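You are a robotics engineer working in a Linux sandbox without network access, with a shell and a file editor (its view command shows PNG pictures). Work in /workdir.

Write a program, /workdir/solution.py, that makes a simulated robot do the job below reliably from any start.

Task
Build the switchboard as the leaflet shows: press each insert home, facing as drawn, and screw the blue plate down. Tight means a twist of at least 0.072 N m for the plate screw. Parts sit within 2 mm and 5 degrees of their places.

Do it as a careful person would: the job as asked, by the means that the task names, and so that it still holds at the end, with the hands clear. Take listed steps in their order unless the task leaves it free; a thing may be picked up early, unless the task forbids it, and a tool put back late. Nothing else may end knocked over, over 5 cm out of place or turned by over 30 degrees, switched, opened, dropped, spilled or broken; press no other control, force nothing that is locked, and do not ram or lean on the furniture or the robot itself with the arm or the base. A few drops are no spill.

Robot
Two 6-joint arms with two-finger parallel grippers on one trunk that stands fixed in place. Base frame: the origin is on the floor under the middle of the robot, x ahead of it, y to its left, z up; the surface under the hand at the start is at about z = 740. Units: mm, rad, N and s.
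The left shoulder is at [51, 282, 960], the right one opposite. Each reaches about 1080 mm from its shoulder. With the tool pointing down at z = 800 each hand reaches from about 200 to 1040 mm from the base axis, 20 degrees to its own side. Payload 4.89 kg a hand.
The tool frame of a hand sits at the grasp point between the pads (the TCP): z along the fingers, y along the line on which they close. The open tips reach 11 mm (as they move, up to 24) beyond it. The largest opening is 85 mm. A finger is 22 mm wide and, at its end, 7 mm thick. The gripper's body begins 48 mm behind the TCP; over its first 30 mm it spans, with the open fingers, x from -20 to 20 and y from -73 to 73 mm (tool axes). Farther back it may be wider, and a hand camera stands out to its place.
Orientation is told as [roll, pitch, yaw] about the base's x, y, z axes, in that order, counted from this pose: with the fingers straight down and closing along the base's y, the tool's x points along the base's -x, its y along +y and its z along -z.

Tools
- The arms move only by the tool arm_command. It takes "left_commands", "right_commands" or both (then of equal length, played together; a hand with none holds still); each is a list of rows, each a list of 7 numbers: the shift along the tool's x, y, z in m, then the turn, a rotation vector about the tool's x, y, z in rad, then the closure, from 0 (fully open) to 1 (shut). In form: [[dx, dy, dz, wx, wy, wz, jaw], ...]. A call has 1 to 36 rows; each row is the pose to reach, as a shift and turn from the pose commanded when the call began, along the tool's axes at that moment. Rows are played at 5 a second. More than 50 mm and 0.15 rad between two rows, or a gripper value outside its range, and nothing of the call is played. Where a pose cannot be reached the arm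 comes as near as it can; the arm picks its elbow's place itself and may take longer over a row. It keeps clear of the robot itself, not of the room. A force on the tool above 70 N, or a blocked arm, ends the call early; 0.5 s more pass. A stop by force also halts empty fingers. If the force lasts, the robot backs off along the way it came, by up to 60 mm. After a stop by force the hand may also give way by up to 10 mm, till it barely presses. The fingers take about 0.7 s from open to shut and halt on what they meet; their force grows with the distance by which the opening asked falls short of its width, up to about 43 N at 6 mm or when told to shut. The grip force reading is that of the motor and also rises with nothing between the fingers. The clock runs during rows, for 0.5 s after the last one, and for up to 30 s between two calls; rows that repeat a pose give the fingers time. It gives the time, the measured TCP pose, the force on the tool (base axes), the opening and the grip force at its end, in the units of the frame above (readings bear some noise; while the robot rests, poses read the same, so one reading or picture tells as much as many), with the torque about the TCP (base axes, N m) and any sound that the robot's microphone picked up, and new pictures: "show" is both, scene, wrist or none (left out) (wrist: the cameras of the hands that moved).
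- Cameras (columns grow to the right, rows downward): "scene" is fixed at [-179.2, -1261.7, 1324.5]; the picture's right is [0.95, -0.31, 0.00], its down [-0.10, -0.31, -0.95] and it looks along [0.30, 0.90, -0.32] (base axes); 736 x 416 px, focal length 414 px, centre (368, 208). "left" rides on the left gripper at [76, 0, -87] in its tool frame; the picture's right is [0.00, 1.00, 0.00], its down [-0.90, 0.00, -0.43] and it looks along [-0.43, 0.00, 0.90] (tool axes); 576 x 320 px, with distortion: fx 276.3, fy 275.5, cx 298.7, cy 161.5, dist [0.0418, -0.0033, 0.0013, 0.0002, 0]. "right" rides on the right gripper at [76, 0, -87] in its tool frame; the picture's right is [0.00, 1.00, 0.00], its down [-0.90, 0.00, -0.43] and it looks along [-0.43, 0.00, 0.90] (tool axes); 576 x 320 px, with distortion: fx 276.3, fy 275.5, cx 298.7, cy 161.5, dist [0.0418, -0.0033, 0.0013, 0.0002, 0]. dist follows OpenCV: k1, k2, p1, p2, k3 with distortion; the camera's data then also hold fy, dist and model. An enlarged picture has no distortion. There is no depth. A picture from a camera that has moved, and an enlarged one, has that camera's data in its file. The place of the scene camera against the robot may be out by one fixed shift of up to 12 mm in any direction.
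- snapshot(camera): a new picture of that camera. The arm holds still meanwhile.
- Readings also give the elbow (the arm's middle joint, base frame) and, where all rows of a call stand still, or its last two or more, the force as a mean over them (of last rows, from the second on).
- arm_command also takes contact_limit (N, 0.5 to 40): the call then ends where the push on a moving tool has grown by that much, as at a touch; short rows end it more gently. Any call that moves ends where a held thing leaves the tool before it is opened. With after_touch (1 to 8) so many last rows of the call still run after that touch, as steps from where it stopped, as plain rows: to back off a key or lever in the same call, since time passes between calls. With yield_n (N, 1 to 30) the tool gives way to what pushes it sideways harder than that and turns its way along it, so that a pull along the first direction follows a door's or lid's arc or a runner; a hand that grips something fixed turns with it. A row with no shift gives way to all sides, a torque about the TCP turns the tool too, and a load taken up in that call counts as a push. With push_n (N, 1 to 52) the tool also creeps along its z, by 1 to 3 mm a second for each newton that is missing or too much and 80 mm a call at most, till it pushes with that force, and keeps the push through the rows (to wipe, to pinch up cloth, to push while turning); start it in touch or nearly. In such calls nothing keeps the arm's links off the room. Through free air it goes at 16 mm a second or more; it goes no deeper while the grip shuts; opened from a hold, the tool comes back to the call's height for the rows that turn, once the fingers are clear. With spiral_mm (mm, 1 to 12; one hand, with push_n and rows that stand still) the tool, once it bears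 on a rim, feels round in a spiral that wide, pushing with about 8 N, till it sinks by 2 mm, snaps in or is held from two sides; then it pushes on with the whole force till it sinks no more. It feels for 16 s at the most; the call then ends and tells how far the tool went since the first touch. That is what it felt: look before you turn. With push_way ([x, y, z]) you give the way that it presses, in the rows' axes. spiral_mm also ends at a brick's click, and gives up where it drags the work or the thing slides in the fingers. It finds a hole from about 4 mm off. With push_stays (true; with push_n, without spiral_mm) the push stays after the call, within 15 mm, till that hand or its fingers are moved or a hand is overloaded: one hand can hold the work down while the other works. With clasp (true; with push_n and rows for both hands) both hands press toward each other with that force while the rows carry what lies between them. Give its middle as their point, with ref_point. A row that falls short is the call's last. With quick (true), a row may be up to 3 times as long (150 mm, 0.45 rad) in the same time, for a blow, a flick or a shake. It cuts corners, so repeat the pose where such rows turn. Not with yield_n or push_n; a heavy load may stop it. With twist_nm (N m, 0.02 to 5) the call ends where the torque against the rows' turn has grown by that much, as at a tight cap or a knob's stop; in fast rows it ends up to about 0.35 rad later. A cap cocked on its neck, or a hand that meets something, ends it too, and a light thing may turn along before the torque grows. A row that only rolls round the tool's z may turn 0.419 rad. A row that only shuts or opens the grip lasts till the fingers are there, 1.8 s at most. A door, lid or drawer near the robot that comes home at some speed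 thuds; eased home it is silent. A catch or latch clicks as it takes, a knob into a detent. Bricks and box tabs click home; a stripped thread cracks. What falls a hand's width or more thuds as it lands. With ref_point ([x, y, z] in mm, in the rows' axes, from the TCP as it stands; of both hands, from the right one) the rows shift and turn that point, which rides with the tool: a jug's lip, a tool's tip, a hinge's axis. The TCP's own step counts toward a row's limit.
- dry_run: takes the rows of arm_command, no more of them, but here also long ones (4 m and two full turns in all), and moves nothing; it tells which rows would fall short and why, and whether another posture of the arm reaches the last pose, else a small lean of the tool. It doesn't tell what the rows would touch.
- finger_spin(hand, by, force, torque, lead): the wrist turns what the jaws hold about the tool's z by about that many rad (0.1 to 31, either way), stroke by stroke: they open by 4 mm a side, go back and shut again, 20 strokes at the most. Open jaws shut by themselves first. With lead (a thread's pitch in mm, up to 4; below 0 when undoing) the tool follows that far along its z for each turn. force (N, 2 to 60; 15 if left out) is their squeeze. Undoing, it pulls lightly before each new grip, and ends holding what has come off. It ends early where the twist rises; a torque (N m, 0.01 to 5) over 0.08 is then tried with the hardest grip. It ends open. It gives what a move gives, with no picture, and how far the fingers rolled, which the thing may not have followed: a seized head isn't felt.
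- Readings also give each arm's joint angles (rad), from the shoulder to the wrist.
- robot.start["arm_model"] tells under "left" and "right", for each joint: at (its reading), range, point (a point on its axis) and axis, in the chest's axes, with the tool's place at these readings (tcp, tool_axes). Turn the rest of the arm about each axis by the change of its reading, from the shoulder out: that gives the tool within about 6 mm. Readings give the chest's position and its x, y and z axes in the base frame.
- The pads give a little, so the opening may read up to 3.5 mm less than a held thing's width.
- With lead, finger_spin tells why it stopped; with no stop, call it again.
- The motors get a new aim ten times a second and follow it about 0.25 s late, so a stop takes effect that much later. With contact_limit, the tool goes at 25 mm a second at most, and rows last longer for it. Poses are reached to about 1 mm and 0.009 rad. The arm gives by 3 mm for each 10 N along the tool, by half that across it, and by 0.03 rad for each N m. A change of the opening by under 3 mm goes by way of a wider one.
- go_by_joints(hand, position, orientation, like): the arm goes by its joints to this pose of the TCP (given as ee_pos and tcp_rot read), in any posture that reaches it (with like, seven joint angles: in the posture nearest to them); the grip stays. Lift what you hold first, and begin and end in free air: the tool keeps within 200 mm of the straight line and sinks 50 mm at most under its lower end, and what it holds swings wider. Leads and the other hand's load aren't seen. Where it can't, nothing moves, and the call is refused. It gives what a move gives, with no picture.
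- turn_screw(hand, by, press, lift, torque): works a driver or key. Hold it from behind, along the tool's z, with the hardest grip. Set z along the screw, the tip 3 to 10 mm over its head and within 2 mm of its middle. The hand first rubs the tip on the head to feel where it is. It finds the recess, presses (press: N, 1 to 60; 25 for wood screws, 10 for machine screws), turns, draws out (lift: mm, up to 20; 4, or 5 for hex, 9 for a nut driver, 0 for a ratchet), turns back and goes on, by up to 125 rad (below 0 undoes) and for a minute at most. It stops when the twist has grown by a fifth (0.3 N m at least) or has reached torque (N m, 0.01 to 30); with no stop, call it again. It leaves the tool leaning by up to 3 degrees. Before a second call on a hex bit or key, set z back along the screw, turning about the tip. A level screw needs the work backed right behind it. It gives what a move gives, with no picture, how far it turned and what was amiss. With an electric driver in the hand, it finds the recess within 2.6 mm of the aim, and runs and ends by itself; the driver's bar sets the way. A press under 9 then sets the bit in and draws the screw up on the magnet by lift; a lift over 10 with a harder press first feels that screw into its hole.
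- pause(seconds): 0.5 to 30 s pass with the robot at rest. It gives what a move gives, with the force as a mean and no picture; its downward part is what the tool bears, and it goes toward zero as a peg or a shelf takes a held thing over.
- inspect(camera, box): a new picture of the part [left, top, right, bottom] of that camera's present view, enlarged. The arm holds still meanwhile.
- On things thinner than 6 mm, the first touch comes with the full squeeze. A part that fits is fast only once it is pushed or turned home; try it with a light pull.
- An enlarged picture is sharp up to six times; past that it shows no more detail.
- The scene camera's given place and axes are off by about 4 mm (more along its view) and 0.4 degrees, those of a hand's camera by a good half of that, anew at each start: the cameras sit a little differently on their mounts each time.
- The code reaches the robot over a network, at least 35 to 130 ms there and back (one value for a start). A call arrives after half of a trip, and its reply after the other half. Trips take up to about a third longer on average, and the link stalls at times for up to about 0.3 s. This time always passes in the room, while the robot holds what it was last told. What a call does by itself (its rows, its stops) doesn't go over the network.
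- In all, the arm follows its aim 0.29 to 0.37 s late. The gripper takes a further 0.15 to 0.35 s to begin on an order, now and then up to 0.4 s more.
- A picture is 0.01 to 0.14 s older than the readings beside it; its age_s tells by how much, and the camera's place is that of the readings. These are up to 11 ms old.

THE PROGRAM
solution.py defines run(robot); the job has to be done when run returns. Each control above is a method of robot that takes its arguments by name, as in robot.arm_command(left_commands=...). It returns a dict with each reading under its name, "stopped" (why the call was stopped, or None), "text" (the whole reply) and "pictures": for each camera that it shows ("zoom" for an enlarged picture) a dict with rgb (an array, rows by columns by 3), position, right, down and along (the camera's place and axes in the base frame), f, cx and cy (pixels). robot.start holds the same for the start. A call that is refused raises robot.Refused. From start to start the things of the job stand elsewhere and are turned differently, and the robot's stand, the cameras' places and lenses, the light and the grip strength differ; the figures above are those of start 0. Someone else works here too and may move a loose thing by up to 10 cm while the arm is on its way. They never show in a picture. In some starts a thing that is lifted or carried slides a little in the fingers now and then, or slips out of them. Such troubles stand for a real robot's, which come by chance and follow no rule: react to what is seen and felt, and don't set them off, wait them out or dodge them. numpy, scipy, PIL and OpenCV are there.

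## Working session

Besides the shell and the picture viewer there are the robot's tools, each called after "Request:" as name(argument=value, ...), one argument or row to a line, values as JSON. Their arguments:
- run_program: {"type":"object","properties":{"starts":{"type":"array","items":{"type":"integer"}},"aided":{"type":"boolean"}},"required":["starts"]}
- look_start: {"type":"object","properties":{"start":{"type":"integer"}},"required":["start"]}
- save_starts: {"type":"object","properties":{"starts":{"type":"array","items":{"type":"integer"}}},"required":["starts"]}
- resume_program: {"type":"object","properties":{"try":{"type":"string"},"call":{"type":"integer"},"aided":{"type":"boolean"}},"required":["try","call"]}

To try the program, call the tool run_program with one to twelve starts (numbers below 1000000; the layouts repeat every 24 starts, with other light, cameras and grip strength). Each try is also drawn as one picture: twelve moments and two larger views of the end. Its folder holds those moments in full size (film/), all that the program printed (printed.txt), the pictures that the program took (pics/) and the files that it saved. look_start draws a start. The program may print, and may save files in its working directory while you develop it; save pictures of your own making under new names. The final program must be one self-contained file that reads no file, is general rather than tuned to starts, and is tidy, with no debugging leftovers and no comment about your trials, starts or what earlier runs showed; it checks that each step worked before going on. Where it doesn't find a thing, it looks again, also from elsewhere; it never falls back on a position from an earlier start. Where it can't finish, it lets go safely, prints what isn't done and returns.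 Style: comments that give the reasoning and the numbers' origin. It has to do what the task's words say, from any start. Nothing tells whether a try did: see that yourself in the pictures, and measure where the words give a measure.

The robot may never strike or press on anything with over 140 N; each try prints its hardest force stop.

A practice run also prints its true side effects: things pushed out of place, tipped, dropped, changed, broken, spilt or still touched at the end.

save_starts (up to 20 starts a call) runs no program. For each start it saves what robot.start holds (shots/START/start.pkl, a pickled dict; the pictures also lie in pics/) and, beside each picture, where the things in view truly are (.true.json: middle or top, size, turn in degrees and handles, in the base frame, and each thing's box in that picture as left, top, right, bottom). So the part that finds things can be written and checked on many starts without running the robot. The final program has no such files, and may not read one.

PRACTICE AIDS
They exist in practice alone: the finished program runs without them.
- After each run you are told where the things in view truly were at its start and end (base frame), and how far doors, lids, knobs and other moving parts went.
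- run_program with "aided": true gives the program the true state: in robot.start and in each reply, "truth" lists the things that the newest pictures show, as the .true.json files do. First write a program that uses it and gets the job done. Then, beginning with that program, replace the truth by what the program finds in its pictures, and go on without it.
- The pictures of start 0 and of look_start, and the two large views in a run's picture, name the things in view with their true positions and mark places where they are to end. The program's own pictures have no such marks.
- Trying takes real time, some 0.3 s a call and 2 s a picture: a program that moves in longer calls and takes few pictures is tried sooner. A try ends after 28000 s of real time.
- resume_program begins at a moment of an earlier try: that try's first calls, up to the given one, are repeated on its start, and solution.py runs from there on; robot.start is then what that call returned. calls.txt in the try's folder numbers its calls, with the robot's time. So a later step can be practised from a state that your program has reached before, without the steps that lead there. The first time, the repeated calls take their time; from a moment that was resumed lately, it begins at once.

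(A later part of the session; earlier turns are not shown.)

```bash
cd /workdir; cat src/50_job.py
```

```text
# ------------------------------------------------------------------------------------ the job

SEATED = RIM + SHEET - SHANK                    # the height of a screw's tip when it is down
STARTED = 4.8                                   # it stands this much higher as its thread takes
HOVER = STARTED + HEAD + 2                      # the tip's height over the plate between strokes
SWEEP = 0.88                                    # to each side: a quarter turn, and the tip's play
PRESS = 8.0
TWIST = 0.14


class Job(Planner):
    """The steps of the leaflet."""

    TRIES = 12                                  # for each part; a relay uses one up, too

    def __init__(self, robot):
        super().__init__(robot)
        self.tight = 0

    # ---- taking and leaving

    def pick(self, plan):
        """Takes a thing.  It may have been moved, so it is looked at all the way down."""
        arm, thing, grasp = plan.arm, plan.thing, plan.grasp
        shape, others, thing.pose = thing.shape, self.scene(thing), plan.pose
        arm.asked = opening = grasp.width + PLAY + 40 * abs(plan.skew)

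        def goal(back=0.0):
            return askew(shape, thing.pose, plan.skew) @ grasp.tool @ shift(z=-back)

        self.travel(arm, goal(75))
        pose, grade = recognise([arm.look(corners(shape, thing.pose), 15)], shape, thing.pose,
                                others, 8)
        if grade > self.LIKELY:
            thing.pose = pose
        elif self.measure(thing) < self.LIKELY:
            thing.known = False
            raise Trouble("it is not where it was seen")
        distance, angle = gap(thing.pose, plan.pose)
        if distance > 10 or angle > 0.3:
            raise Trouble("it lies otherwise than it seemed from afar")
        arm.asked = opening
        self.travel(arm, goal(45))

        thing.known = False                     # from here on, a failure leaves its place in doubt
        arm.creep(goal(1))
        arm.servo(goal(), 0.6, 0.02)
        if self.follow(arm, thing, others) < self.FAINT:
            raise Trouble("it is not between the fingers")
        arm.servo(goal(), 1.0, 0.04)
        arm.grip(0)
        if not grasp.width - 4.5 < arm.opening < grasp.width + 3:
            closed = arm.opening
            arm.grip(max(closed, grasp.width) + PLAY)
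            raise Trouble(f"the fingers closed to {closed:.0f} mm, not {grasp.width:.0f}")
        # Closing has lined it up with the pads; the picture tells the rest.
        off = inverse(goal()) @ arm.pose
        thing.pose = arm.pose @ shift(-off[0, 3], 0, -off[2, 3]) @ inverse(grasp.tool)
        self.follow(arm, thing, others, (0.5, 0.5, 0.05, 0, 0, 0.02 * (shape is not SCREW)))
        arm.load, arm.held, arm.width = thing, inverse(arm.pose) @ thing.pose, grasp.width
        if not self.comes_up(arm):
            arm.release(PLAY)
            raise Trouble("it does not come up")

    def follow(self, arm, thing, others, freedom=None):
        """Fits a thing at the fingers anew.  Gives the grade."""
        view = arm.look(corners(thing.shape, thing.pose))
        pose, grade = fit([view], thing.shape, thing.pose,
                          freedom or leeway(thing.shape, thing.pose), others=others)
        if grade > self.FAINT:
            thing.pose = pose
        return grade

    def comes_up(self, arm):
        """A light pull: 4 N is more than any loose part weighs, and less than the board."""
        arm.play(arm.path(arm.pose, shift(z=12) @ arm.pose, 4.0), contact_limit=4.0)
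        return not arm.stopped

    def check_hold(self, arm):
        """A carried thing may have slid down between the pads, or swung about their axis."""
        shape, pose = arm.load.shape, arm.load.pose
        view = arm.look(corners(shape, pose), 10)
        across = np.cross(arm.pose[:3, 1], UP)
        axes = np.array([across, np.cross(UP, across), UP]).T

        def fitted(*freedom):
            return max((fit([view], shape, shift(z=-drop) @ pose, freedom, (3, 1.5, 0.6),
                            self.scene(), axes) for drop in (0, 4)), key=lambda result: result[1])

        if shape is PLATE:
            seen, grade = fitted(1, 1, 3, 0.02, 0.05, 0.02)
        else:
            # One view tells a small thing's tilt only to 0.1 rad and its slide to 1.5 mm, so a
            # tilt has to fit clearly better, and a lesser slide is not believed.
            seen, grade = fitted(0.05, 0.05, 3, 0, 0, 0)
            swung, better = fitted(0.05, 0.3, 3, 0, 0.1, 0)
            if better > grade + 0.15 and gap(swung, pose)[1] > 0.1:
                seen, grade = swung, better
            elif gap(seen, pose)[0] < 1.5:
                return
        if grade > self.LIKELY:
            arm.held, arm.load.pose = inverse(arm.pose) @ seen, seen
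            if gap(seen, pose)[1] > 0.2:
                raise Trouble("it has swung in the fingers")

    def bear(self, arm, force, **options):
        """Goes down till the push is borne and the hand sinks no more."""
        for _ in range(5):
            height = arm.pose[2, 3]
            arm.push(force, 10, **options)
            if arm.force[2] > force / 2 and height - arm.pose[2, 3] < 1:
                return
        raise Trouble("nothing bears it")

    def set_down(self, arm, pose):
        thing = arm.load
        self.travel(arm, shift(z=55) @ pose @ inverse(arm.held))
        self.check_hold(arm)
        arm.creep(shift(z=4) @ pose @ inverse(arm.held))
        arm.servo(shift(z=3) @ pose @ inverse(arm.held), 2, 0.05)
        self.bear(arm, 3)
        arm.release(PLAY)
        arm.move(arm.pose @ shift(z=-30), stride=6.0)
        thing.pose, thing.known = shift(*(thing.pose - pose)[:2, 3]) @ pose, True

    def recover(self):
        """After a failure: leaves what is held on a free place, and gets the hand clear."""
        arm = self.busy
        for _ in range(3):
            try:
                if arm.load:
                    grasp = Grasp(inverse(arm.held), arm.width, 0.0)
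                    spot = self.resting_place(arm, arm.load.shape, grasp,
                                              self.spots_for(arm.load, arm),
                                              self.hazards(arm.load))[1]
                    if spot is None:
                        break
                    self.set_down(arm, spot)
                arm.rise(40)
                return
            except Trouble as trouble:
                print(f"While getting clear: {trouble}")
        if arm.load:                            # no free place could be had: where it is, then
            arm.push(3, 36)
            arm.release(PLAY)
        arm.rise(40)

    # ---- putting in place

    def over(self, arm, seat, height):
        """The tool's pose that has the load that high over its seat."""
        return shift(z=height) @ self.base @ seat @ inverse(arm.held)

    def height_over(self, arm, seat):
        return arm.pose[2, 3] - self.over(arm, seat, 0)[2, 3]

    def sight_board(self, arm):
        """Takes the board's pose from where the hand is.  Gives the view, or None if the board
        was not close to where it had been."""
        view = arm.look()
        if self.track_board([view]):
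            return view
        if not self.track_board([view], 25):
            self.find_board(arm)
        return None

    def bring(self, arm, seat, height):
        """Carries the load over its seat, and looks at both from there.  Gives the view."""
        for _ in range(3):
            self.travel(arm, self.over(arm, seat, height))
            self.check_hold(arm)
            view = self.sight_board(arm)
            if view:
                return view
        raise Trouble("the board does not show under the hand")

    def snaps(self, arm, seat):
        """Presses the load home.  Its catch takes about 10 N and is heard; failing that, a light
        pull tells.  Giving way sideways lets the bay's walls centre it; where it stands on top
        of them, 10 mm up, it feels round for the bay."""
        for attempt, force in enumerate((12, 12, 20)):
            if attempt and self.height_over(arm, seat) > 6:
                arm.push(12, 6, spiral_mm=3)
            else:
                arm.push(force, 12, yield_n=2)
            if "snap" in arm.text:
                return True
        arm.ease()
        return not self.comes_up(arm)

    def press_in(self, arm, seat):
        for _ in range(3):
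            # From 50 mm it clears all that is in the base; from 14 mm its foot is 3 mm over the
            # bay's walls.
            first = self.bring(arm, seat, 50)
            arm.move(self.over(arm, seat, 45))
            arm.creep(self.over(arm, seat, 18))
            self.track_board([first, arm.look()], 2)
            arm.move(self.over(arm, seat, 14), stride=3.0)
            arm.servo(self.over(arm, seat, 14), 0.5, 0.008)
            if self.snaps(arm, seat):
                arm.release(6)
                return
            arm.rise(30)
        raise Trouble("it does not snap in")

    def lay_plate(self, arm, seat):
        """Its windows have 0.9 mm of play round the inserts, which stand up to 22 mm over it."""
        for _ in range(4):
            first = self.bring(arm, seat, 45)
            arm.move(self.over(arm, seat, 35))
            arm.creep(self.over(arm, seat, 25))
            self.track_board([first, arm.look()], 2)
            arm.servo(self.over(arm, seat, 24), 0.4, 0.004, 8)
            arm.play(arm.path(arm.pose, self.over(arm, seat, 13), 4.0), contact_limit=3.0)
            if not arm.stopped:
                arm.servo(self.over(arm, seat, 13), 0.4, 0.004, 8)
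            self.bear(arm, 6, yield_n=1)
            if self.height_over(arm, seat) > 6:
                arm.push(6, 6, spiral_mm=3)
            if self.height_over(arm, seat) < 3:
                arm.release(3.5)                # the inserts leave the fingers no more room
                return
            arm.rise(30)
        raise Trouble("it does not go down over the inserts")

    def start_screw(self, arm, seat):
        """Its tip goes 11.7 mm into the hole before the thread takes."""
        for _ in range(3):
            self.bring(arm, seat, SHANK + 30)
            arm.move(self.over(arm, seat, SHANK + 24))
            arm.creep(self.over(arm, seat, SHANK + 3))
            arm.servo(self.over(arm, seat, SHANK + 2), 0.3, 0.05, 10)
            self.bear(arm, 3, yield_n=1)
            for _ in range(2):                  # on the plate's rim, then on the base's
                if self.height_over(arm, seat) > STARTED + 4:
                    arm.push(4, 6, spiral_mm=3)
            if abs(self.height_over(arm, seat) - STARTED) <= 4:
                arm.release(4)
                return
            arm.rise(30)
        raise Trouble("it does not find its hole")

    def use(self, shape, endings, work):
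        """Takes a thing of that shape and does the work with it; after a failure, anew."""
        failures = 0
        for _ in range(self.TRIES):
            for thing in self.loose:
                if thing.shape is shape and not thing.known:
                    self.seek(thing)
            try:
                plan = self.plan(shape, endings(), 0.3 * max(0, failures - 1))
                self.pick(plan)
                if plan.seat is not None:
                    work(plan.arm, plan.seat)
                    return plan
                self.set_down(plan.arm, plan.spot)
            except Trouble as trouble:
                print(f"The {shape.name}: {trouble}; trying again.")
                failures += 1
                self.recover()
        raise Trouble(f"the work with the {shape.name} failed again and again")

    def install(self, shape, seats):
        """Gets a thing of that shape into one of the seats.  Gives the seat."""
        plan = self.use(shape, lambda: self.endings(shape, seats),
                        {PLATE: self.lay_plate, SCREW: self.start_screw}.get(shape, self.press_in))
        self.loose.remove(plan.thing)
        self.fitted.append((shape, shift(z=STARTED * (shape is SCREW)) @ plan.seat))
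        plan.arm.rise(30)
        return plan.seat

    # ---- tightening

    def poised(self, arm, point, swing=0.0):
        """The tool's pose that has the screwdriver upright, its tip at that point.  The hand is
        on the arm's side of it, swung round it by that angle."""
        return shift(*point) @ turn(z=arm.bearing(point) + math.pi + swing) @ inverse(arm.held)

    def check_driver(self, arm):
        """It may have slid down between the pads, or swung about their axis."""
        pose, view = arm.load.pose, arm.look(corners(DRIVER, arm.load.pose))
        starts = [nudged(pose, np.array([0, 0, -drop, 0, swing, 0]), pose[:3, :3],
                         middle(DRIVER, pose)) for drop in (0, 5) for swing in (0, -0.07, 0.07)]
        seen, grade = max((fit([view], DRIVER, start, (1, 0.3, 3, 0.02, 0.05, 0), (3, 1.5, 0.6),
                               self.scene(), pose[:3, :3], strictly) for start in starts),
                          key=lambda result: result[1])
        if grade < self.FAINT:
            raise Trouble("it does not show in the fingers as it was taken")
        arm.held, arm.load.pose = inverse(arm.pose) @ seen, seen

    def sight_tip(self, arm, pose, freedom):
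        """Fits the tip, and the corner of the board under it, in one enlarged picture."""
        view = arm.look(pose[None, :3, 3], 28)
        seen, grade = fit([view], DRIVER, pose, freedom, (2.5, 1.2, 0.5), self.scene(),
                          pose[:3, :3], lambda marks, outline: marks)
        if grade < self.FAINT:
            raise Trouble("its tip does not show where it should be")
        arm.held, arm.load.pose = inverse(arm.pose) @ seen, seen
        view.blinds.append((DRIVER, seen))
        seen, grade = fit([view], self.board_shape(), self.base, (1, 1, 0.01, 0, 0, 0.002))
        if grade > self.LIKELY:
            self.base = seen

    def find_tip(self, arm, hole):
        """A picture tells the line on which the tip lies; a touch on the plate, where on it."""
        spot = hole - [math.copysign(15, hole[0]), 0, 0]
        for _ in range(3):
            self.travel(arm, self.poised(arm, carry(self.base, spot + 45 * UP)))
            self.check_driver(arm)
            if self.sight_board(arm):
                break
        point = carry(self.base, spot)
        arm.move(self.poised(arm, point + 40 * UP))
        arm.creep(self.poised(arm, point + 8 * UP))
        arm.play(arm.path(arm.pose, self.poised(arm, point - 6 * UP), 1.5), contact_limit=2.0)
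        if not arm.stopped:
            raise Trouble("its tip does not meet the plate")
        tip, eye = arm.load.pose[:3, 3], (arm.pose @ arm.mount @ arm.fix)[:3, 3]
        slide = (tip - eye) * (point[2] - tip[2]) / (tip[2] - eye[2])
        self.sight_tip(arm, shift(*slide) @ arm.load.pose, (3, 3, 0.01, 0, 0, 0))
        arm.move(self.poised(arm, point + (HOVER + 3) * UP), stride=6.0)

    def stroke(self, arm, hole, twist=None, press=None):
        """Turns a screw on by a quarter turn, swinging the hand round the screwdriver.  Gives the
        height of the tip over the plate, and whether the screw bore the twist."""
        def rows(start, end):
            point = carry(self.base, hole + HOVER * UP)
            return [self.poised(arm, point, swing) for swing in
                    np.linspace(start, end, math.ceil(abs(end - start) / arm.SWING) + 1)]

        swing = wrap(yaw_of(arm.load.pose) - arm.bearing(arm.load.pose[:3, 3]) - math.pi)
        out = [shift(z=(self.base[2, 3] + hole[2] + HOVER - arm.load.pose[2, 3])) @ arm.pose]
        arm.play(out * 2 + rows(swing, SWEEP) + rows(SWEEP, SWEEP))
        self.sight_tip(arm, arm.load.pose, (0.1, 0.1, 0.01, 0.02, 0.05, 0))
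        arm.servo(rows(SWEEP, SWEEP)[0], 0.6, 0.05, 3)
        arm.push(press or PRESS, 6)
        start = arm.load.pose[:3, 3]
        height = start[2] - self.base[2, 3] - hole[2]
        arm.play([shift(*start) @ turn(z=-angle) @ shift(*-start) @ arm.pose
                  for angle in np.linspace(0, 2 * SWEEP, 14)[1:]],
                 push_n=press or PRESS, push_way=list(map(float, -arm.pose[2, :3])), twist_nm=twist or TWIST)
        return min(height, arm.load.pose[2, 3] - self.base[2, 3] - hole[2]), "torque" in arm.stopped

    # ---- the whole

    def faults(self):
        """Looks at the board from three sides.  Gives the parts that do not show in their seats."""
        centre = carry(self.base, [0, 0, RIM])
        views = self.views_of(self.nearest(centre), centre,
                              [(angle, 0.35, 250) for angle in (-1.5, 0, 1.5)],
                              corners(BASE, self.base))
        self.track_board(views)
        parts, faults = self.board(), []
        for index, (shape, pose) in enumerate(parts[1:]):
            seen, grade = fit(views, shape, pose, (1, 1, 3, 0, 0, 0.03), (4, 2, 1),
                              parts[:index + 1] + parts[index + 2:])
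            if shape is not SCREW and (grade < self.FAINT or gap(seen, pose)[0] > 2.5):
                faults.append(index)
        return faults

    def build(self):
        self.survey()
        for shape, seat in INSERTS:
            self.install(shape, [seat])
        for index in self.faults():
            print(f"The {self.fitted[index][0].name} does not show as home.")
        self.install(PLATE, [shift(z=RIM)])
        # The plate has more play than the screws, so all four are started before any is tightened.
        free = [shift(x, y, SEATED) for x, y in HOLES]
        while free:
            used = self.install(SCREW, free)
            free = [seat for seat in free if gap(seat, used)[0] > 1]
        for index in self.faults():
            print(f"Not done: the {self.fitted[index][0].name} does not show as home.")


def run(robot):
    job = Job(robot)
    try:
        job.build()
    except Trouble as trouble:
        left = [thing.shape.name for thing in job.loose] if job.loose or job.fitted else ["all"]
        print(f"Stopped: {trouble}.  Not put in: {', '.join(left) or 'nothing'}.  "
              f"Screws tight: {job.tight} of 4.")
    try:
        job.recover()
        for arm in job.arms:
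            job.park(arm)
    except Trouble as trouble:
        print(f"The hands are not parked: {trouble}.")
```

```bash
cd /workdir; cat src/40_arm.py src/42_place.py
```

```text
# -------------------------------------------------------------------------------------- arms

class Trouble(Exception):
    """A step did not work out; the text says what was seen or felt."""


def heading(angle):
    return np.array([math.cos(angle), math.sin(angle)])


def leaning(lean):
    """The turn that makes the fingers point that way off straight down; its length is the angle."""
    return turn(lean[1], -lean[0], 0)


def tool_pose(point, yaw, lean=(0.0, 0.0)):
    return shift(*point) @ leaning(lean) @ turn(z=yaw) @ DOWN


def lean_of(pose):
    level = pose[:2, 2]
    return level * math.atan2(norm(level), -pose[2, 2]) / max(norm(level), 1e-9)


@functools.lru_cache(None)
def hand_points(opening):
    """Points all over the hand, in the tool's frame; closer together toward the finger tips."""
    body = [[-20, -73, -78, 20, 73, -48], [-42, -45, -190, 42, 45, -78],
            [20, -45, -125, 102, 45, -72]]     # the task's figures; last, the camera
    points = []
    for box in [*finger_shape(opening).blocks[:, :6], *body]:
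        low, high = np.reshape(box, (2, 3))
        step = np.interp(tip_depth(opening) - high[2], [0, 70], [4, 22])
        counts = np.ceil((high - low) / step).astype(int)
        shares = np.array(list(np.ndindex(*counts + 1))) / counts
        points.append(low + (high - low) * shares[(shares % 1 == 0).any(1)])
    return np.vstack(points)


class Arm:
    """One arm with its gripper and camera."""

    STRIDE, SWING = 45.0, 0.14                  # of a row; the robot takes 50 mm and 0.15 rad
    JOINT = 50 * np.array([[*heading(k * math.pi / 4), -0.7] for k in range(8)] + [[0, 0, -1.1]])

    def __init__(self, robot, side):
        self.robot, self.side = robot, side
        model = robot.start["arm_model"][side]
        point, axis = np.array(model["point"]), np.array(model["axis"])
        self.foot = point[0] + robot.start["chest position"]
        # Lengths from the robot's own model: upper arm and forearm, the wrist's sideways
        # offset, its short link, and the way from its middle to the TCP.
        links = [point[3] - point[1], point[4] - point[3]]
        self.span = sum(norm(link - axis[1] * (link @ axis[1])) for link in links)
        self.offset = (point[6] - point[0]) @ axis[1]
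        self.link = abs((point[6] - point[4]) @ axis[5])
        self.hand = abs((model["tcp"] - point[5]) @ axis[6])
        self.roll_limit = model["range"][6][1]
        sign = np.sign(self.foot[1])            # parked, it is out of the other arm's way
        self.parked = tool_pose([400, 700 * sign, TABLE + 340], 0.6 * sign)

        self.bias = np.zeros(3)                 # added to its readings, see calibrate
        self.fix = np.eye(4)                    # from the camera's stated place to its true one
        self.asked = 85.0                       # the opening asked of the fingers
        self.load = self.held = None            # the thing held, and its pose in the tool's frame
        self.width = 0.0                        # its width between the pads
        self.read(robot.start)
        picture = robot.start["pictures"][side]
        self.lens = picture["f"], np.array([picture["cx"], picture["cy"]])
        self.frame = np.array(picture["rgb"].shape[1::-1])
        self.mount = inverse(self.pose) @ camera_pose(picture)

    def read(self, reply):
        self.pose = shift(*self.bias + reply[self.side + "_ee_pos"])
        self.pose[:3, :3] = (Rotation.from_euler("xyz", reply[self.side + "_tcp_rot"]).as_matrix()
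                             @ DOWN[:3, :3])
        self.opening = reply[self.side + "_gripper_width"]
        self.force = np.array(reply[self.side + "_ft_force"])
        self.stopped, self.text = reply["stopped"] or "", reply["text"]

    # ---- reach

    def bearing(self, point):
        return math.atan2(point[1] - self.foot[1], point[0] - self.foot[0])

    def posture(self, pose):
        """For a pose of the tool: the length that the arm has to spare, its bearing, the roll of
        its wrist, and the places of the wrist's three joints."""
        wrist = carry(pose, [0, 0, -self.hand])
        sideways = self.offset / max(norm((wrist - self.foot)[:2]), abs(self.offset))
        bearing = self.bearing(wrist) - math.asin(sideways)
        (x, y, z), (c, s) = pose[:3, 2], heading(bearing)
        link = np.array([-z * c, -z * s, x * c + y * s])
        link /= max(norm(link), 1e-9)
        bend = wrist - self.link * link
        end = bend - self.offset * np.array([-s, c, 0])
        roll = math.atan2(-link @ pose[:3, 1], -link @ pose[:3, 0])
        return self.span - norm(end - self.foot), bearing, roll, np.array([wrist, bend, end])

    def reaches(self, pose, spare=6.0):
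        """With under 6 mm to spare the elbow is within 0.25 rad of straight.  Within 200 mm of
        the arm's foot the wrist would meet the robot's body."""
        left, _, roll, joints = self.posture(pose)
        return (left > spare and abs(roll) < self.roll_limit - 0.06
                and norm((joints[1] - self.foot)[:2]) > 200)

    def drawn_in(self, pose):
        """The pose, moved toward the arm's foot as far as it is beyond reach."""
        for _ in range(6):
            left, bearing, _, _ = self.posture(pose)
            pose = shift(*min(left - 2, 0) * heading(bearing)) @ pose
        return pose

    def body(self, pose, opening):
        """Points on the hand and under the wrist's joints."""
        joints = self.posture(pose)[3][:, None] + self.JOINT
        return np.vstack([carry(pose, hand_points(round(opening))), *joints])

    def angles(self, pose):
        """Yaw and lean of a pose; the yaw is counted the way that the wrist can go."""
        lean = lean_of(pose)
        yaw = yaw_of(leaning(-lean) @ pose)
        _, bearing, roll, _ = self.posture(pose)
        return bearing + roll + wrap(yaw - bearing - roll), lean

    # ---- moves

    def play(self, poses, openings=None, **options):
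        """Plays poses as rows.  They count from where the tool is, so misses do not add up."""
        back, rows = inverse(self.pose), []
        for pose, self.asked in zip(poses, openings or [self.asked] * len(poses)):
            step = back @ pose
            rows.append([*map(float, step[:3, 3] / 1000), *map(float, rotation_of(step)),
                         float(np.clip(1 - self.asked / 85, 0, 1))])
        try:
            self.read(self.robot.arm_command(**{self.side + "_commands": rows}, **options))
        except self.robot.Refused as refusal:
            raise Trouble(f"a move was refused ({refusal})") from refusal
        if self.load:
            self.load.pose = self.pose @ self.held
            if "left the tool" in self.stopped or self.opening < self.width / 2:
                self.load = None
                raise Trouble("it left the fingers")

    def path(self, start, goal, stride=STRIDE):
        (yaw0, lean0), (yaw1, lean1) = self.angles(start), self.angles(goal)
        count = max(1, math.ceil(max(gap(start, goal)[0] / stride,
                                     (abs(yaw1 - yaw0) + norm(lean1 - lean0)) / self.SWING)))
        return [tool_pose(start[:3, 3] + k * (goal - start)[:3, 3], yaw0 + k * (yaw1 - yaw0),
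                          lean0 + k * (lean1 - lean0)) for k in np.arange(1, count + 1) / count]

    def move(self, *goals, stride=STRIDE, rest=1, **options):
        """Goes through the goals in straight lines, then rests for some rows."""
        poses = [pose for a, b in zip((self.pose, *goals), goals)
                 for pose in self.path(a, b, stride)] + [goals[-1]] * rest
        while poses:
            poses[:1] = self.path(self.pose, poses[0], self.STRIDE + 4)
            # A call turns by less than half a turn, where a rotation vector would flip over.
            count = 1
            while count < min(36, len(poses)) and gap(self.pose, poses[count])[1] < 2.6:
                count += 1
            self.play(poses[:count], **options)
            if self.stopped or gap(self.pose, poses[count - 1])[0] > 15:
                raise Trouble(f"the {self.side} arm stopped short ({self.stopped})")
            del poses[:count]

    def creep(self, goal):
        """A slow move near things, which ends at a touch."""
        self.move(goal, stride=5.0, contact_limit=8.0)

    def rise(self, height):
        self.move(self.drawn_in(shift(z=height) @ self.pose), stride=15.0)

    def servo(self, goal, within, swing, tries=6):
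        """A move misses by up to 1 mm.  Short ones take that out; they overshoot, hence 0.7."""
        for _ in range(tries):
            way, spin = (goal - self.pose)[:3, 3], rotation_of(goal @ inverse(self.pose))
            if norm(way[:2]) < within and abs(way[2]) < 0.7 and abs(spin[2]) < swing:
                break
            change = np.append(0.7 * way, np.clip(spin * [0.3, 0.3, 0.7], -0.08, 0.08))
            self.play([nudged(self.pose, change, np.eye(3), self.pose[:3, 3])] * 2)

    def push(self, force, rows, **options):
        """Creeps straight down till it bears with that force, for so many rows."""
        self.play([self.pose] * rows, push_n=force, push_way=list(map(float, -self.pose[2, :3])),
                  **options)

    def roll(self, start, rest, angle, step, **options):
        """Rests at a pose for some rows, then rolls round the tool's z in rows of that step."""
        angles = np.linspace(0, angle, math.ceil(abs(angle) / step) + 1)[1:]
        self.play([start] * rest + [start @ turn(z=part) for part in angles], **options)

    def ease(self, lift=0.0):
        """Takes a push off, and lifts.  The arm has given 0.3 mm for each newton."""
        self.play([shift(z=0.3 * max(self.force[2] - 1, 0) + lift) @ self.pose] * 2)

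    def grip(self, opening):
        self.play([self.pose] * 3, [opening] * 3)

    def release(self, play):
        """Takes the push off, then opens by play."""
        self.ease()
        self.load = None
        self.grip(self.width + play)

    # ---- camera

    def aim(self, point, bearing, slant, distance):
        """The tool's pose that has the camera see point from that distance, along a line with
        that bearing and slant from straight down.  The point is 0.1 rad off the picture's
        middle, away from the fingers."""
        own_slant = math.acos(self.mount[2, 2])
        line = np.append(math.sin(slant) * heading(bearing), -math.cos(slant))
        pose = tool_pose(point - distance * line, bearing,
                         (slant + 0.1 - own_slant) * heading(bearing))
        return pose @ shift(*-self.mount[:3, 3])

    def look(self, points=None, margin=6.0):
        """An enlarged picture that holds the points, or the whole view; it has no distortion."""
        box = [0, 0, *self.frame]
        if points is not None:
            local = carry(inverse(self.pose @ self.mount @ self.fix), points)
            pixels = self.lens[1] + self.lens[0] * local[:, :2] / np.maximum(local[:, 2:], 20)
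            edge = margin * self.lens[0] / max(local[:, 2].mean(), 20)
            low = np.clip(pixels.min(0) - edge, 0, self.frame - 20)
            high = np.clip(pixels.max(0) + edge, low + 20, self.frame)
            box = [*low, *high]
        reply = self.robot.inspect(camera=self.side, box=[int(value) for value in box])
        in_hand = [(finger_shape(self.opening), np.eye(4))]
        if self.load and points is None:
            in_hand.append((self.load.shape, self.held))
        return self.place(View(reply["pictures"]["zoom"], in_hand))

    def place(self, view):
        stated = shift(*self.bias) @ view.stated
        return view.place(stated @ self.fix, stated @ inverse(self.mount))

    def calibrate(self, views, pose):
        """Finds the camera's true place on the hand from views of the base from all round.

        Gives the base's pose as this arm measures it.
        """
        # The task gives the mount's error as about 2.5 mm and 0.004 rad, more along the view.
        freedom = np.array([20, 20, 3, 0, 0, 0.2, 4, 4, 8, 0.005, 0.005, 0.005, 0.3])
        change = np.zeros(len(freedom))
        guesses = [sweep([view], BASE, pose, 12, 0.05) for view in views]

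        def unpack(change):
            change = change * freedom
            self.fix = shift(*change[6:9]) @ turn(*change[9:12])
            for view in views:
                self.place(view)
            return nudged(pose, change, np.eye(3), pose[:3, 3])

        def misses(change):
            moved, blur = unpack(change), change[12] * freedom[12]
            return np.concatenate([edge.weight * (edge.misses(moved) - blur) for edge in edges]
                                  + [0.5 * change])

        for reach in 4.0, 2.0, 1.0:
            edges = [Edges(view, BASE, guess).match(reach) for view, guess in zip(views, guesses)]
            change = least_squares(misses, change, loss="soft_l1", f_scale=0.3, max_nfev=25).x
            guesses = [unpack(change)] * len(views)
        return guesses[0]

    def agree(self, measured, agreed):
        """Shifts the readings, so that both arms tell the same place for one point."""
        self.bias = self.bias + agreed - measured
        self.pose = shift(*agreed - measured) @ self.pose


# ------------------------------------------------------------------- looking and getting about

class Thing:
    """A loose thing.  While its place is not known, pose tells where to look first."""

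    def __init__(self, shape, pose, known=True):
        self.shape, self.pose, self.known = shape, pose, known


class Workplace:
    """What is known of the bench, and how the arms get about and look there."""

    SURE, LIKELY, FAINT = 0.65, 0.45, 0.3       # grades; wrong shapes seldom get over 0.4
    HEADROOM = 10.0                             # kept between a travelling hand and all else

    def __init__(self, robot):
        self.arms = Arm(robot, "right"), Arm(robot, "left")
        self.busy = self.arms[0]                # one arm works at a time, the other is parked
        self.bench = Bench()
        self.chance = np.random.default_rng(0)
        self.base = None                        # the base's pose
        self.fitted = []                        # shapes with their seats in the base's frame
        self.loose = []

    def board(self):
        if self.base is None:
            return []
        return [(BASE, self.base)] + [(shape, self.base @ seat) for shape, seat in self.fitted]

    def scene(self, without=None):
        return self.board() + [(thing.shape, thing.pose) for thing in self.loose
                               if thing.known and thing is not without]

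    # ---- getting about

    def skyline(self):
        """The height to keep over, 12 mm wide of things; a stray insert may stand anywhere."""
        heights = np.maximum(self.bench.heights(self.scene()), self.bench.clutter)
        return self.bench.grown(np.maximum(heights, TABLE + REGULATOR.size[2]), 12) + self.HEADROOM

    def sunk(self, points, layer):
        """How far the points lie under a layer of heights, at the most."""
        return float((self.bench.under(layer, points) - points[:, 2]).max())

    def route(self, arm, goal):
        """Goes up, over what is in the way, and down.  Under the skyline it feels its way."""
        skyline, goal = self.skyline(), arm.drawn_in(goal)
        poses, lifts = [arm.pose, *arm.path(arm.pose, goal, 30.0)], []
        for pose in poses:
            points = arm.body(pose, max(arm.opening, arm.asked))
            if arm.load:
                points = np.vstack([points, carry(pose @ arm.held, arm.load.shape.points)])
            lifts.append(max(0.0, self.sunk(points, skyline)))
        levels = np.array([pose[2, 3] for pose in poses]) + lifts
        levels = np.minimum(np.maximum.accumulate(levels),
                            np.maximum.accumulate(levels[::-1])[::-1])
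        poses = [arm.drawn_in(shift(z=level - pose[2, 3]) @ pose)
                 for pose, level in zip(poses, levels)]
        # The arm lags and would cut the first corner, so it waits there for two rows.
        arm.move(*poses[:1] * (2 if lifts[0] else 0), *poses, stride=40.0, rest=2)
        if lifts[-1] > self.HEADROOM / 2:
            arm.creep(goal)
        elif lifts[-1]:
            arm.move(goal)

    def park(self, arm):
        if gap(arm.pose, arm.parked)[0] > 30:
            self.route(arm, arm.parked)

    def travel(self, arm, goal):
        self.park(self.arms[arm is self.arms[0]])
        self.busy = arm
        self.route(arm, goal)

    def nearest(self, point):
        """The arm to look at a point with: the one at work, unless it is a long way for it."""
        return min(self.arms, key=lambda arm: max(norm((point - arm.foot)[:2]), 900)
                   - 40 * (arm is self.busy))

    # ---- looking

    def views_of(self, arm, point, sights, box=None):
        """Pictures of a point.  A sight is the turn from the arm's bearing, slant and distance.

        A sight that is out of reach or too near to something is swung toward the arm.
        """
        skyline, views, outward = self.skyline(), [], arm.bearing(point)
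        if not arm.load:
            arm.asked = 85.0                    # wide open, the fingers leave the middle free
        for angle, slant, distance in sights:
            for swing in np.arange(0, 1, 0.08):
                pose = (shift(*point) @ leaning(swing * heading(outward)) @ shift(*-point)
                        @ arm.aim(point, outward + angle, slant, distance))
                if arm.reaches(pose, 10) and self.sunk(arm.body(pose, 85), skyline) <= 0:
                    self.travel(arm, pose)
                    views.append(arm.look(box, 20))
                    break
        return views

    def overview(self, arm, x, y, distance):
        point = np.array([x, y, TABLE])
        return self.views_of(arm, point, [(-arm.bearing(point), 0.2, distance)])

    def board_shape(self):
        """The base with all that is in it, as one shape."""
        board = Shape("board", BASE.size)
        for shape, seat in (BASE, np.eye(4)), *self.fitted:
            board.merge(shape, seat[:3, 3])
        return board

    def track_board(self, views, reach=6.0):
        """Each push shifts the board a little, so its pose is taken anew.  Tells if it shows."""
        board, others = self.board_shape(), self.scene()[len(self.board()):]
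        pose = sweep(views, board, self.base, reach, reach / 80, others)
        pose, grade = fit(views, board, pose, (3, 3, 0.7, 0, 0, 0.03), others=others)
        if grade > self.LIKELY:
            self.base = pose
        return grade > self.LIKELY

    def find_board(self, arm):
        """Looks for the board from high up, from one place after the other."""
        board = self.board_shape()
        for y, x in itertools.product((-100, -400, 200, -650, 450), (760, 1000, 520)):
            for view in self.overview(arm, x, y, 450):
                places = scan([Evidence(view, [])], board, shift(z=TABLE),
                              np.array([x - 250, y - 350]), np.array([x + 300, y + 350]), 8)
                found = [recognise([view], board, pose, [], 12) for pose, _ in places]
                pose, grade = max(found, key=lambda result: result[1], default=(None, 0))
                if grade > self.SURE:
                    self.base = pose
                    return
        raise Trouble("the wooden base was not found")

    def measure(self, thing):
        """Looks at a thing from close by; from all round unless it stands upright."""
        shape, pose = thing.shape, thing.pose
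        upright = is_level(shape, pose) and tilt_of(pose) < 0.1
        sights = [(angle, 0.35 if upright else 0.5, max(190, 1.1 * shape.size.max()))
                  for angle in ((-0.8, 0.8) if upright else (-2.3, -0.8, 0.8, 2.3))]
        point = middle(shape, pose)
        views = self.views_of(self.nearest(point), point, sights, corners(shape, pose))
        if not views:
            return 0.0
        thing.pose, grade = recognise(views, shape, pose, self.scene(thing), 7)
        return grade * self.is_vacant(thing)

    def is_vacant(self, thing):
        """Whether the thing, less a skin of 3 mm, is clear of the bench and of known things."""
        core = []
        for low, high in thing.shape.boxes():
            if high[2] - low[2] > 1:
                skin = np.minimum(3, (high - low) / 2)
                core += itertools.product(*np.linspace(low + skin, high - skin, 3).T)
        core = carry(thing.pose, core)
        for shape, pose in self.scene(thing):
            points, boxes = carry(inverse(pose), core)[:, None], shape.boxes()
            if ((points > boxes[:, 0]) & (points < boxes[:, 1])).all(2).any():
                return False
        return core[:, 2].min() > TABLE - 1.5

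    def guesses(self, views, shape, point):
        """Poses near a point where the views may show a shape, lying anyhow; the best first."""
        scene, low, high = self.scene(), point[:2] - 150, point[:2] + 150
        evidence = [Evidence(view, scene) for view in views]
        poses = [pose for way in resting(shape)
                 for pose, _ in scan(evidence, shape, shift(z=TABLE) @ way, low, high, 2,
                                     lambda spots: self.bench.under(self.bench.open, spots))]
        # It may also lean on other things or lie on the board, where something odd shows.
        spots = grid_of(low, high, 3.0, TABLE)
        spots[..., 2] = self.bench.under(self.bench.grown(self.bench.heights(scene), 4), spots)
        odd, free = np.array([item.read(item.odd, spots + UP * shape.size.min() / 2)
                              for item in evidence]).transpose(1, 0, 2, 3)
        spots = spots[((odd * free).sum(0) > 0.5 * free.sum(0) + 0.1)
                      & (self.bench.under(self.bench.bare, spots) > 0)]
        if len(spots):
            poses += breed(evidence, shape, spots, self.chance)
        found = [recognise(views, shape, pose, scene, 4) for pose in poses]
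        found = [(pose, grade) for pose, grade in found
                 if grade > self.FAINT and self.is_vacant(Thing(shape, pose))]
        if not found:
            return []
        gain = gains(evidence, shape, np.array([pose for pose, _ in found]))
        # Edges and colours count alike; a level pose is likelier than a tilted one.
        worth = [grade + 0.7 * share + 0.1 * is_level(shape, pose)
                 for (pose, grade), share in zip(found, gain / abs(gain).max())]
        return [found[k][0] for k in np.argsort(worth)[::-1] if gain[k] > 0]

    def seek(self, thing):
        """Looks for a thing where it was last, then farther and farther round."""
        shape, last = thing.shape, middle(thing.shape, thing.pose) * [1, 1, 0] + TABLE * UP
        points = grid_of(last[:2] - 880, last[:2] + 880, 220, TABLE).reshape(-1, 3)
        near_bare = self.bench.grown(self.bench.bare * (self.bench.clutter <= TABLE), 80)
        points = [point for point in points if self.bench.under(near_bare, point)]
        for point in [last] + sorted(points, key=lambda point: norm(point - last))[:20]:
            first = self.chance.uniform(-0.5, 0.5)
            views = self.views_of(self.nearest(point), point + 15 * UP,
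                                  [(first + angle, 0.35, 290) for angle in (-1.9, 0, 1.9)])
            if not views:
                continue
            self.track_board(views)
            best, tried = (self.LIKELY, None), []
            for pose in self.guesses(views, shape, point):
                if len(tried) < 3 and best[0] < self.SURE and all(
                        gap(pose, other)[0] > 4 for other in tried):
                    tried.append(pose)
                    guess = Thing(shape, pose)
                    best = max(best, (self.measure(guess), guess.pose), key=lambda pair: pair[0])
            if best[1] is not None:
                thing.pose, thing.known = best[1], True
                return
        raise Trouble("it was not found on the bench")

    # ---- the first look round

    def calibrate(self, arm):
        """Five views of the base tell where the camera sits, and where this arm has the base."""
        sights = (0, 0.1, 240), (0, 0.55, 200), (1.5, 0.3, 270), (2.6, 0.15, 230), (-1.5, 0.3, 270)
        for _ in range(3):
            views = self.views_of(arm, carry(self.base, [0, 0, RIM]), sights,
                                  corners(BASE, self.base))
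            if len(views) > 2:
                pose, grade = recognise(views, BASE, arm.calibrate(views, self.base), [], 1)
                if grade > self.SURE:
                    if arm is self.arms[0]:
                        self.base = on_table(*pose[:2, 3], yaw_of(pose))
                    arm.agree(pose[:3, 3], self.base[:3, 3])
                    return
            arm.fix = np.eye(4)
            self.find_board(arm)
        raise Trouble(f"the {arm.side} camera got no good views of the base")

    def survey(self):
        """Finds the board, maps the bench round it, and finds the loose things."""
        self.find_board(self.arms[0])
        views = []
        # A view from 400 mm holds 300 by 500 mm sharply enough; eight of them overlap well.
        for arm, rows in zip(self.arms, ((-20, -270), (230, 480))):
            self.calibrate(arm)
            for x, y in (-110, rows[0]), (170, rows[0]), (170, rows[1]), (-110, rows[1]):
                views += self.overview(arm, *self.base[:2, 3] + (x, y), 400)
        wanted = collections.Counter([PLATE, DRIVER] + [shape for shape, _ in INSERTS] + [SCREW] * 4)
        low, high = self.base[:2, 3] - (300, 620), self.base[:2, 3] + (400, 620)
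        for kinds in [shape for shape in wanted if shape is not SCREW], [SCREW]:
            evidence = [Evidence(view, self.scene()) for view in views]
            allowed = self.bench.open & (self.bench.grown(self.bench.heights(self.scene()), 10)
                                         <= TABLE)
            guesses = []
            for shape in kinds:
                for pose, likeness in scan(evidence, shape, shift(z=TABLE) @ resting(shape)[0],
                                           low, high, 2 * wanted[shape] + 4,
                                           lambda spots: self.bench.under(allowed, spots)):
                    pose, grade = recognise(views, shape, pose, self.scene(), 4)
                    guesses.append((grade + likeness, grade, Thing(shape, pose)))
            guesses.sort(key=lambda guess: -guess[0])
            # What is plain from afar is taken at once.  The rest, and screws and screwdriver, whose
            # tips are a few pixels wide from there, get a close look once the map tells the way.
            for close in False, True:
                for _, grade, thing in guesses:
                    if wanted[thing.shape] and self.is_vacant(thing) and thing not in self.loose:
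                        if (self.measure(thing) > self.LIKELY if close and grade > self.FAINT
                                else grade > self.SURE and not is_round(thing.shape)):
                            self.loose.append(thing)
                            wanted[thing.shape] -= 1
                self.learn(views)
        self.loose += [Thing(shape, self.base, False) for shape in wanted.elements()]

    def learn(self, views):
        scene = self.scene()
        self.bench.learn([Evidence(view, scene) for view in views], scene)
```

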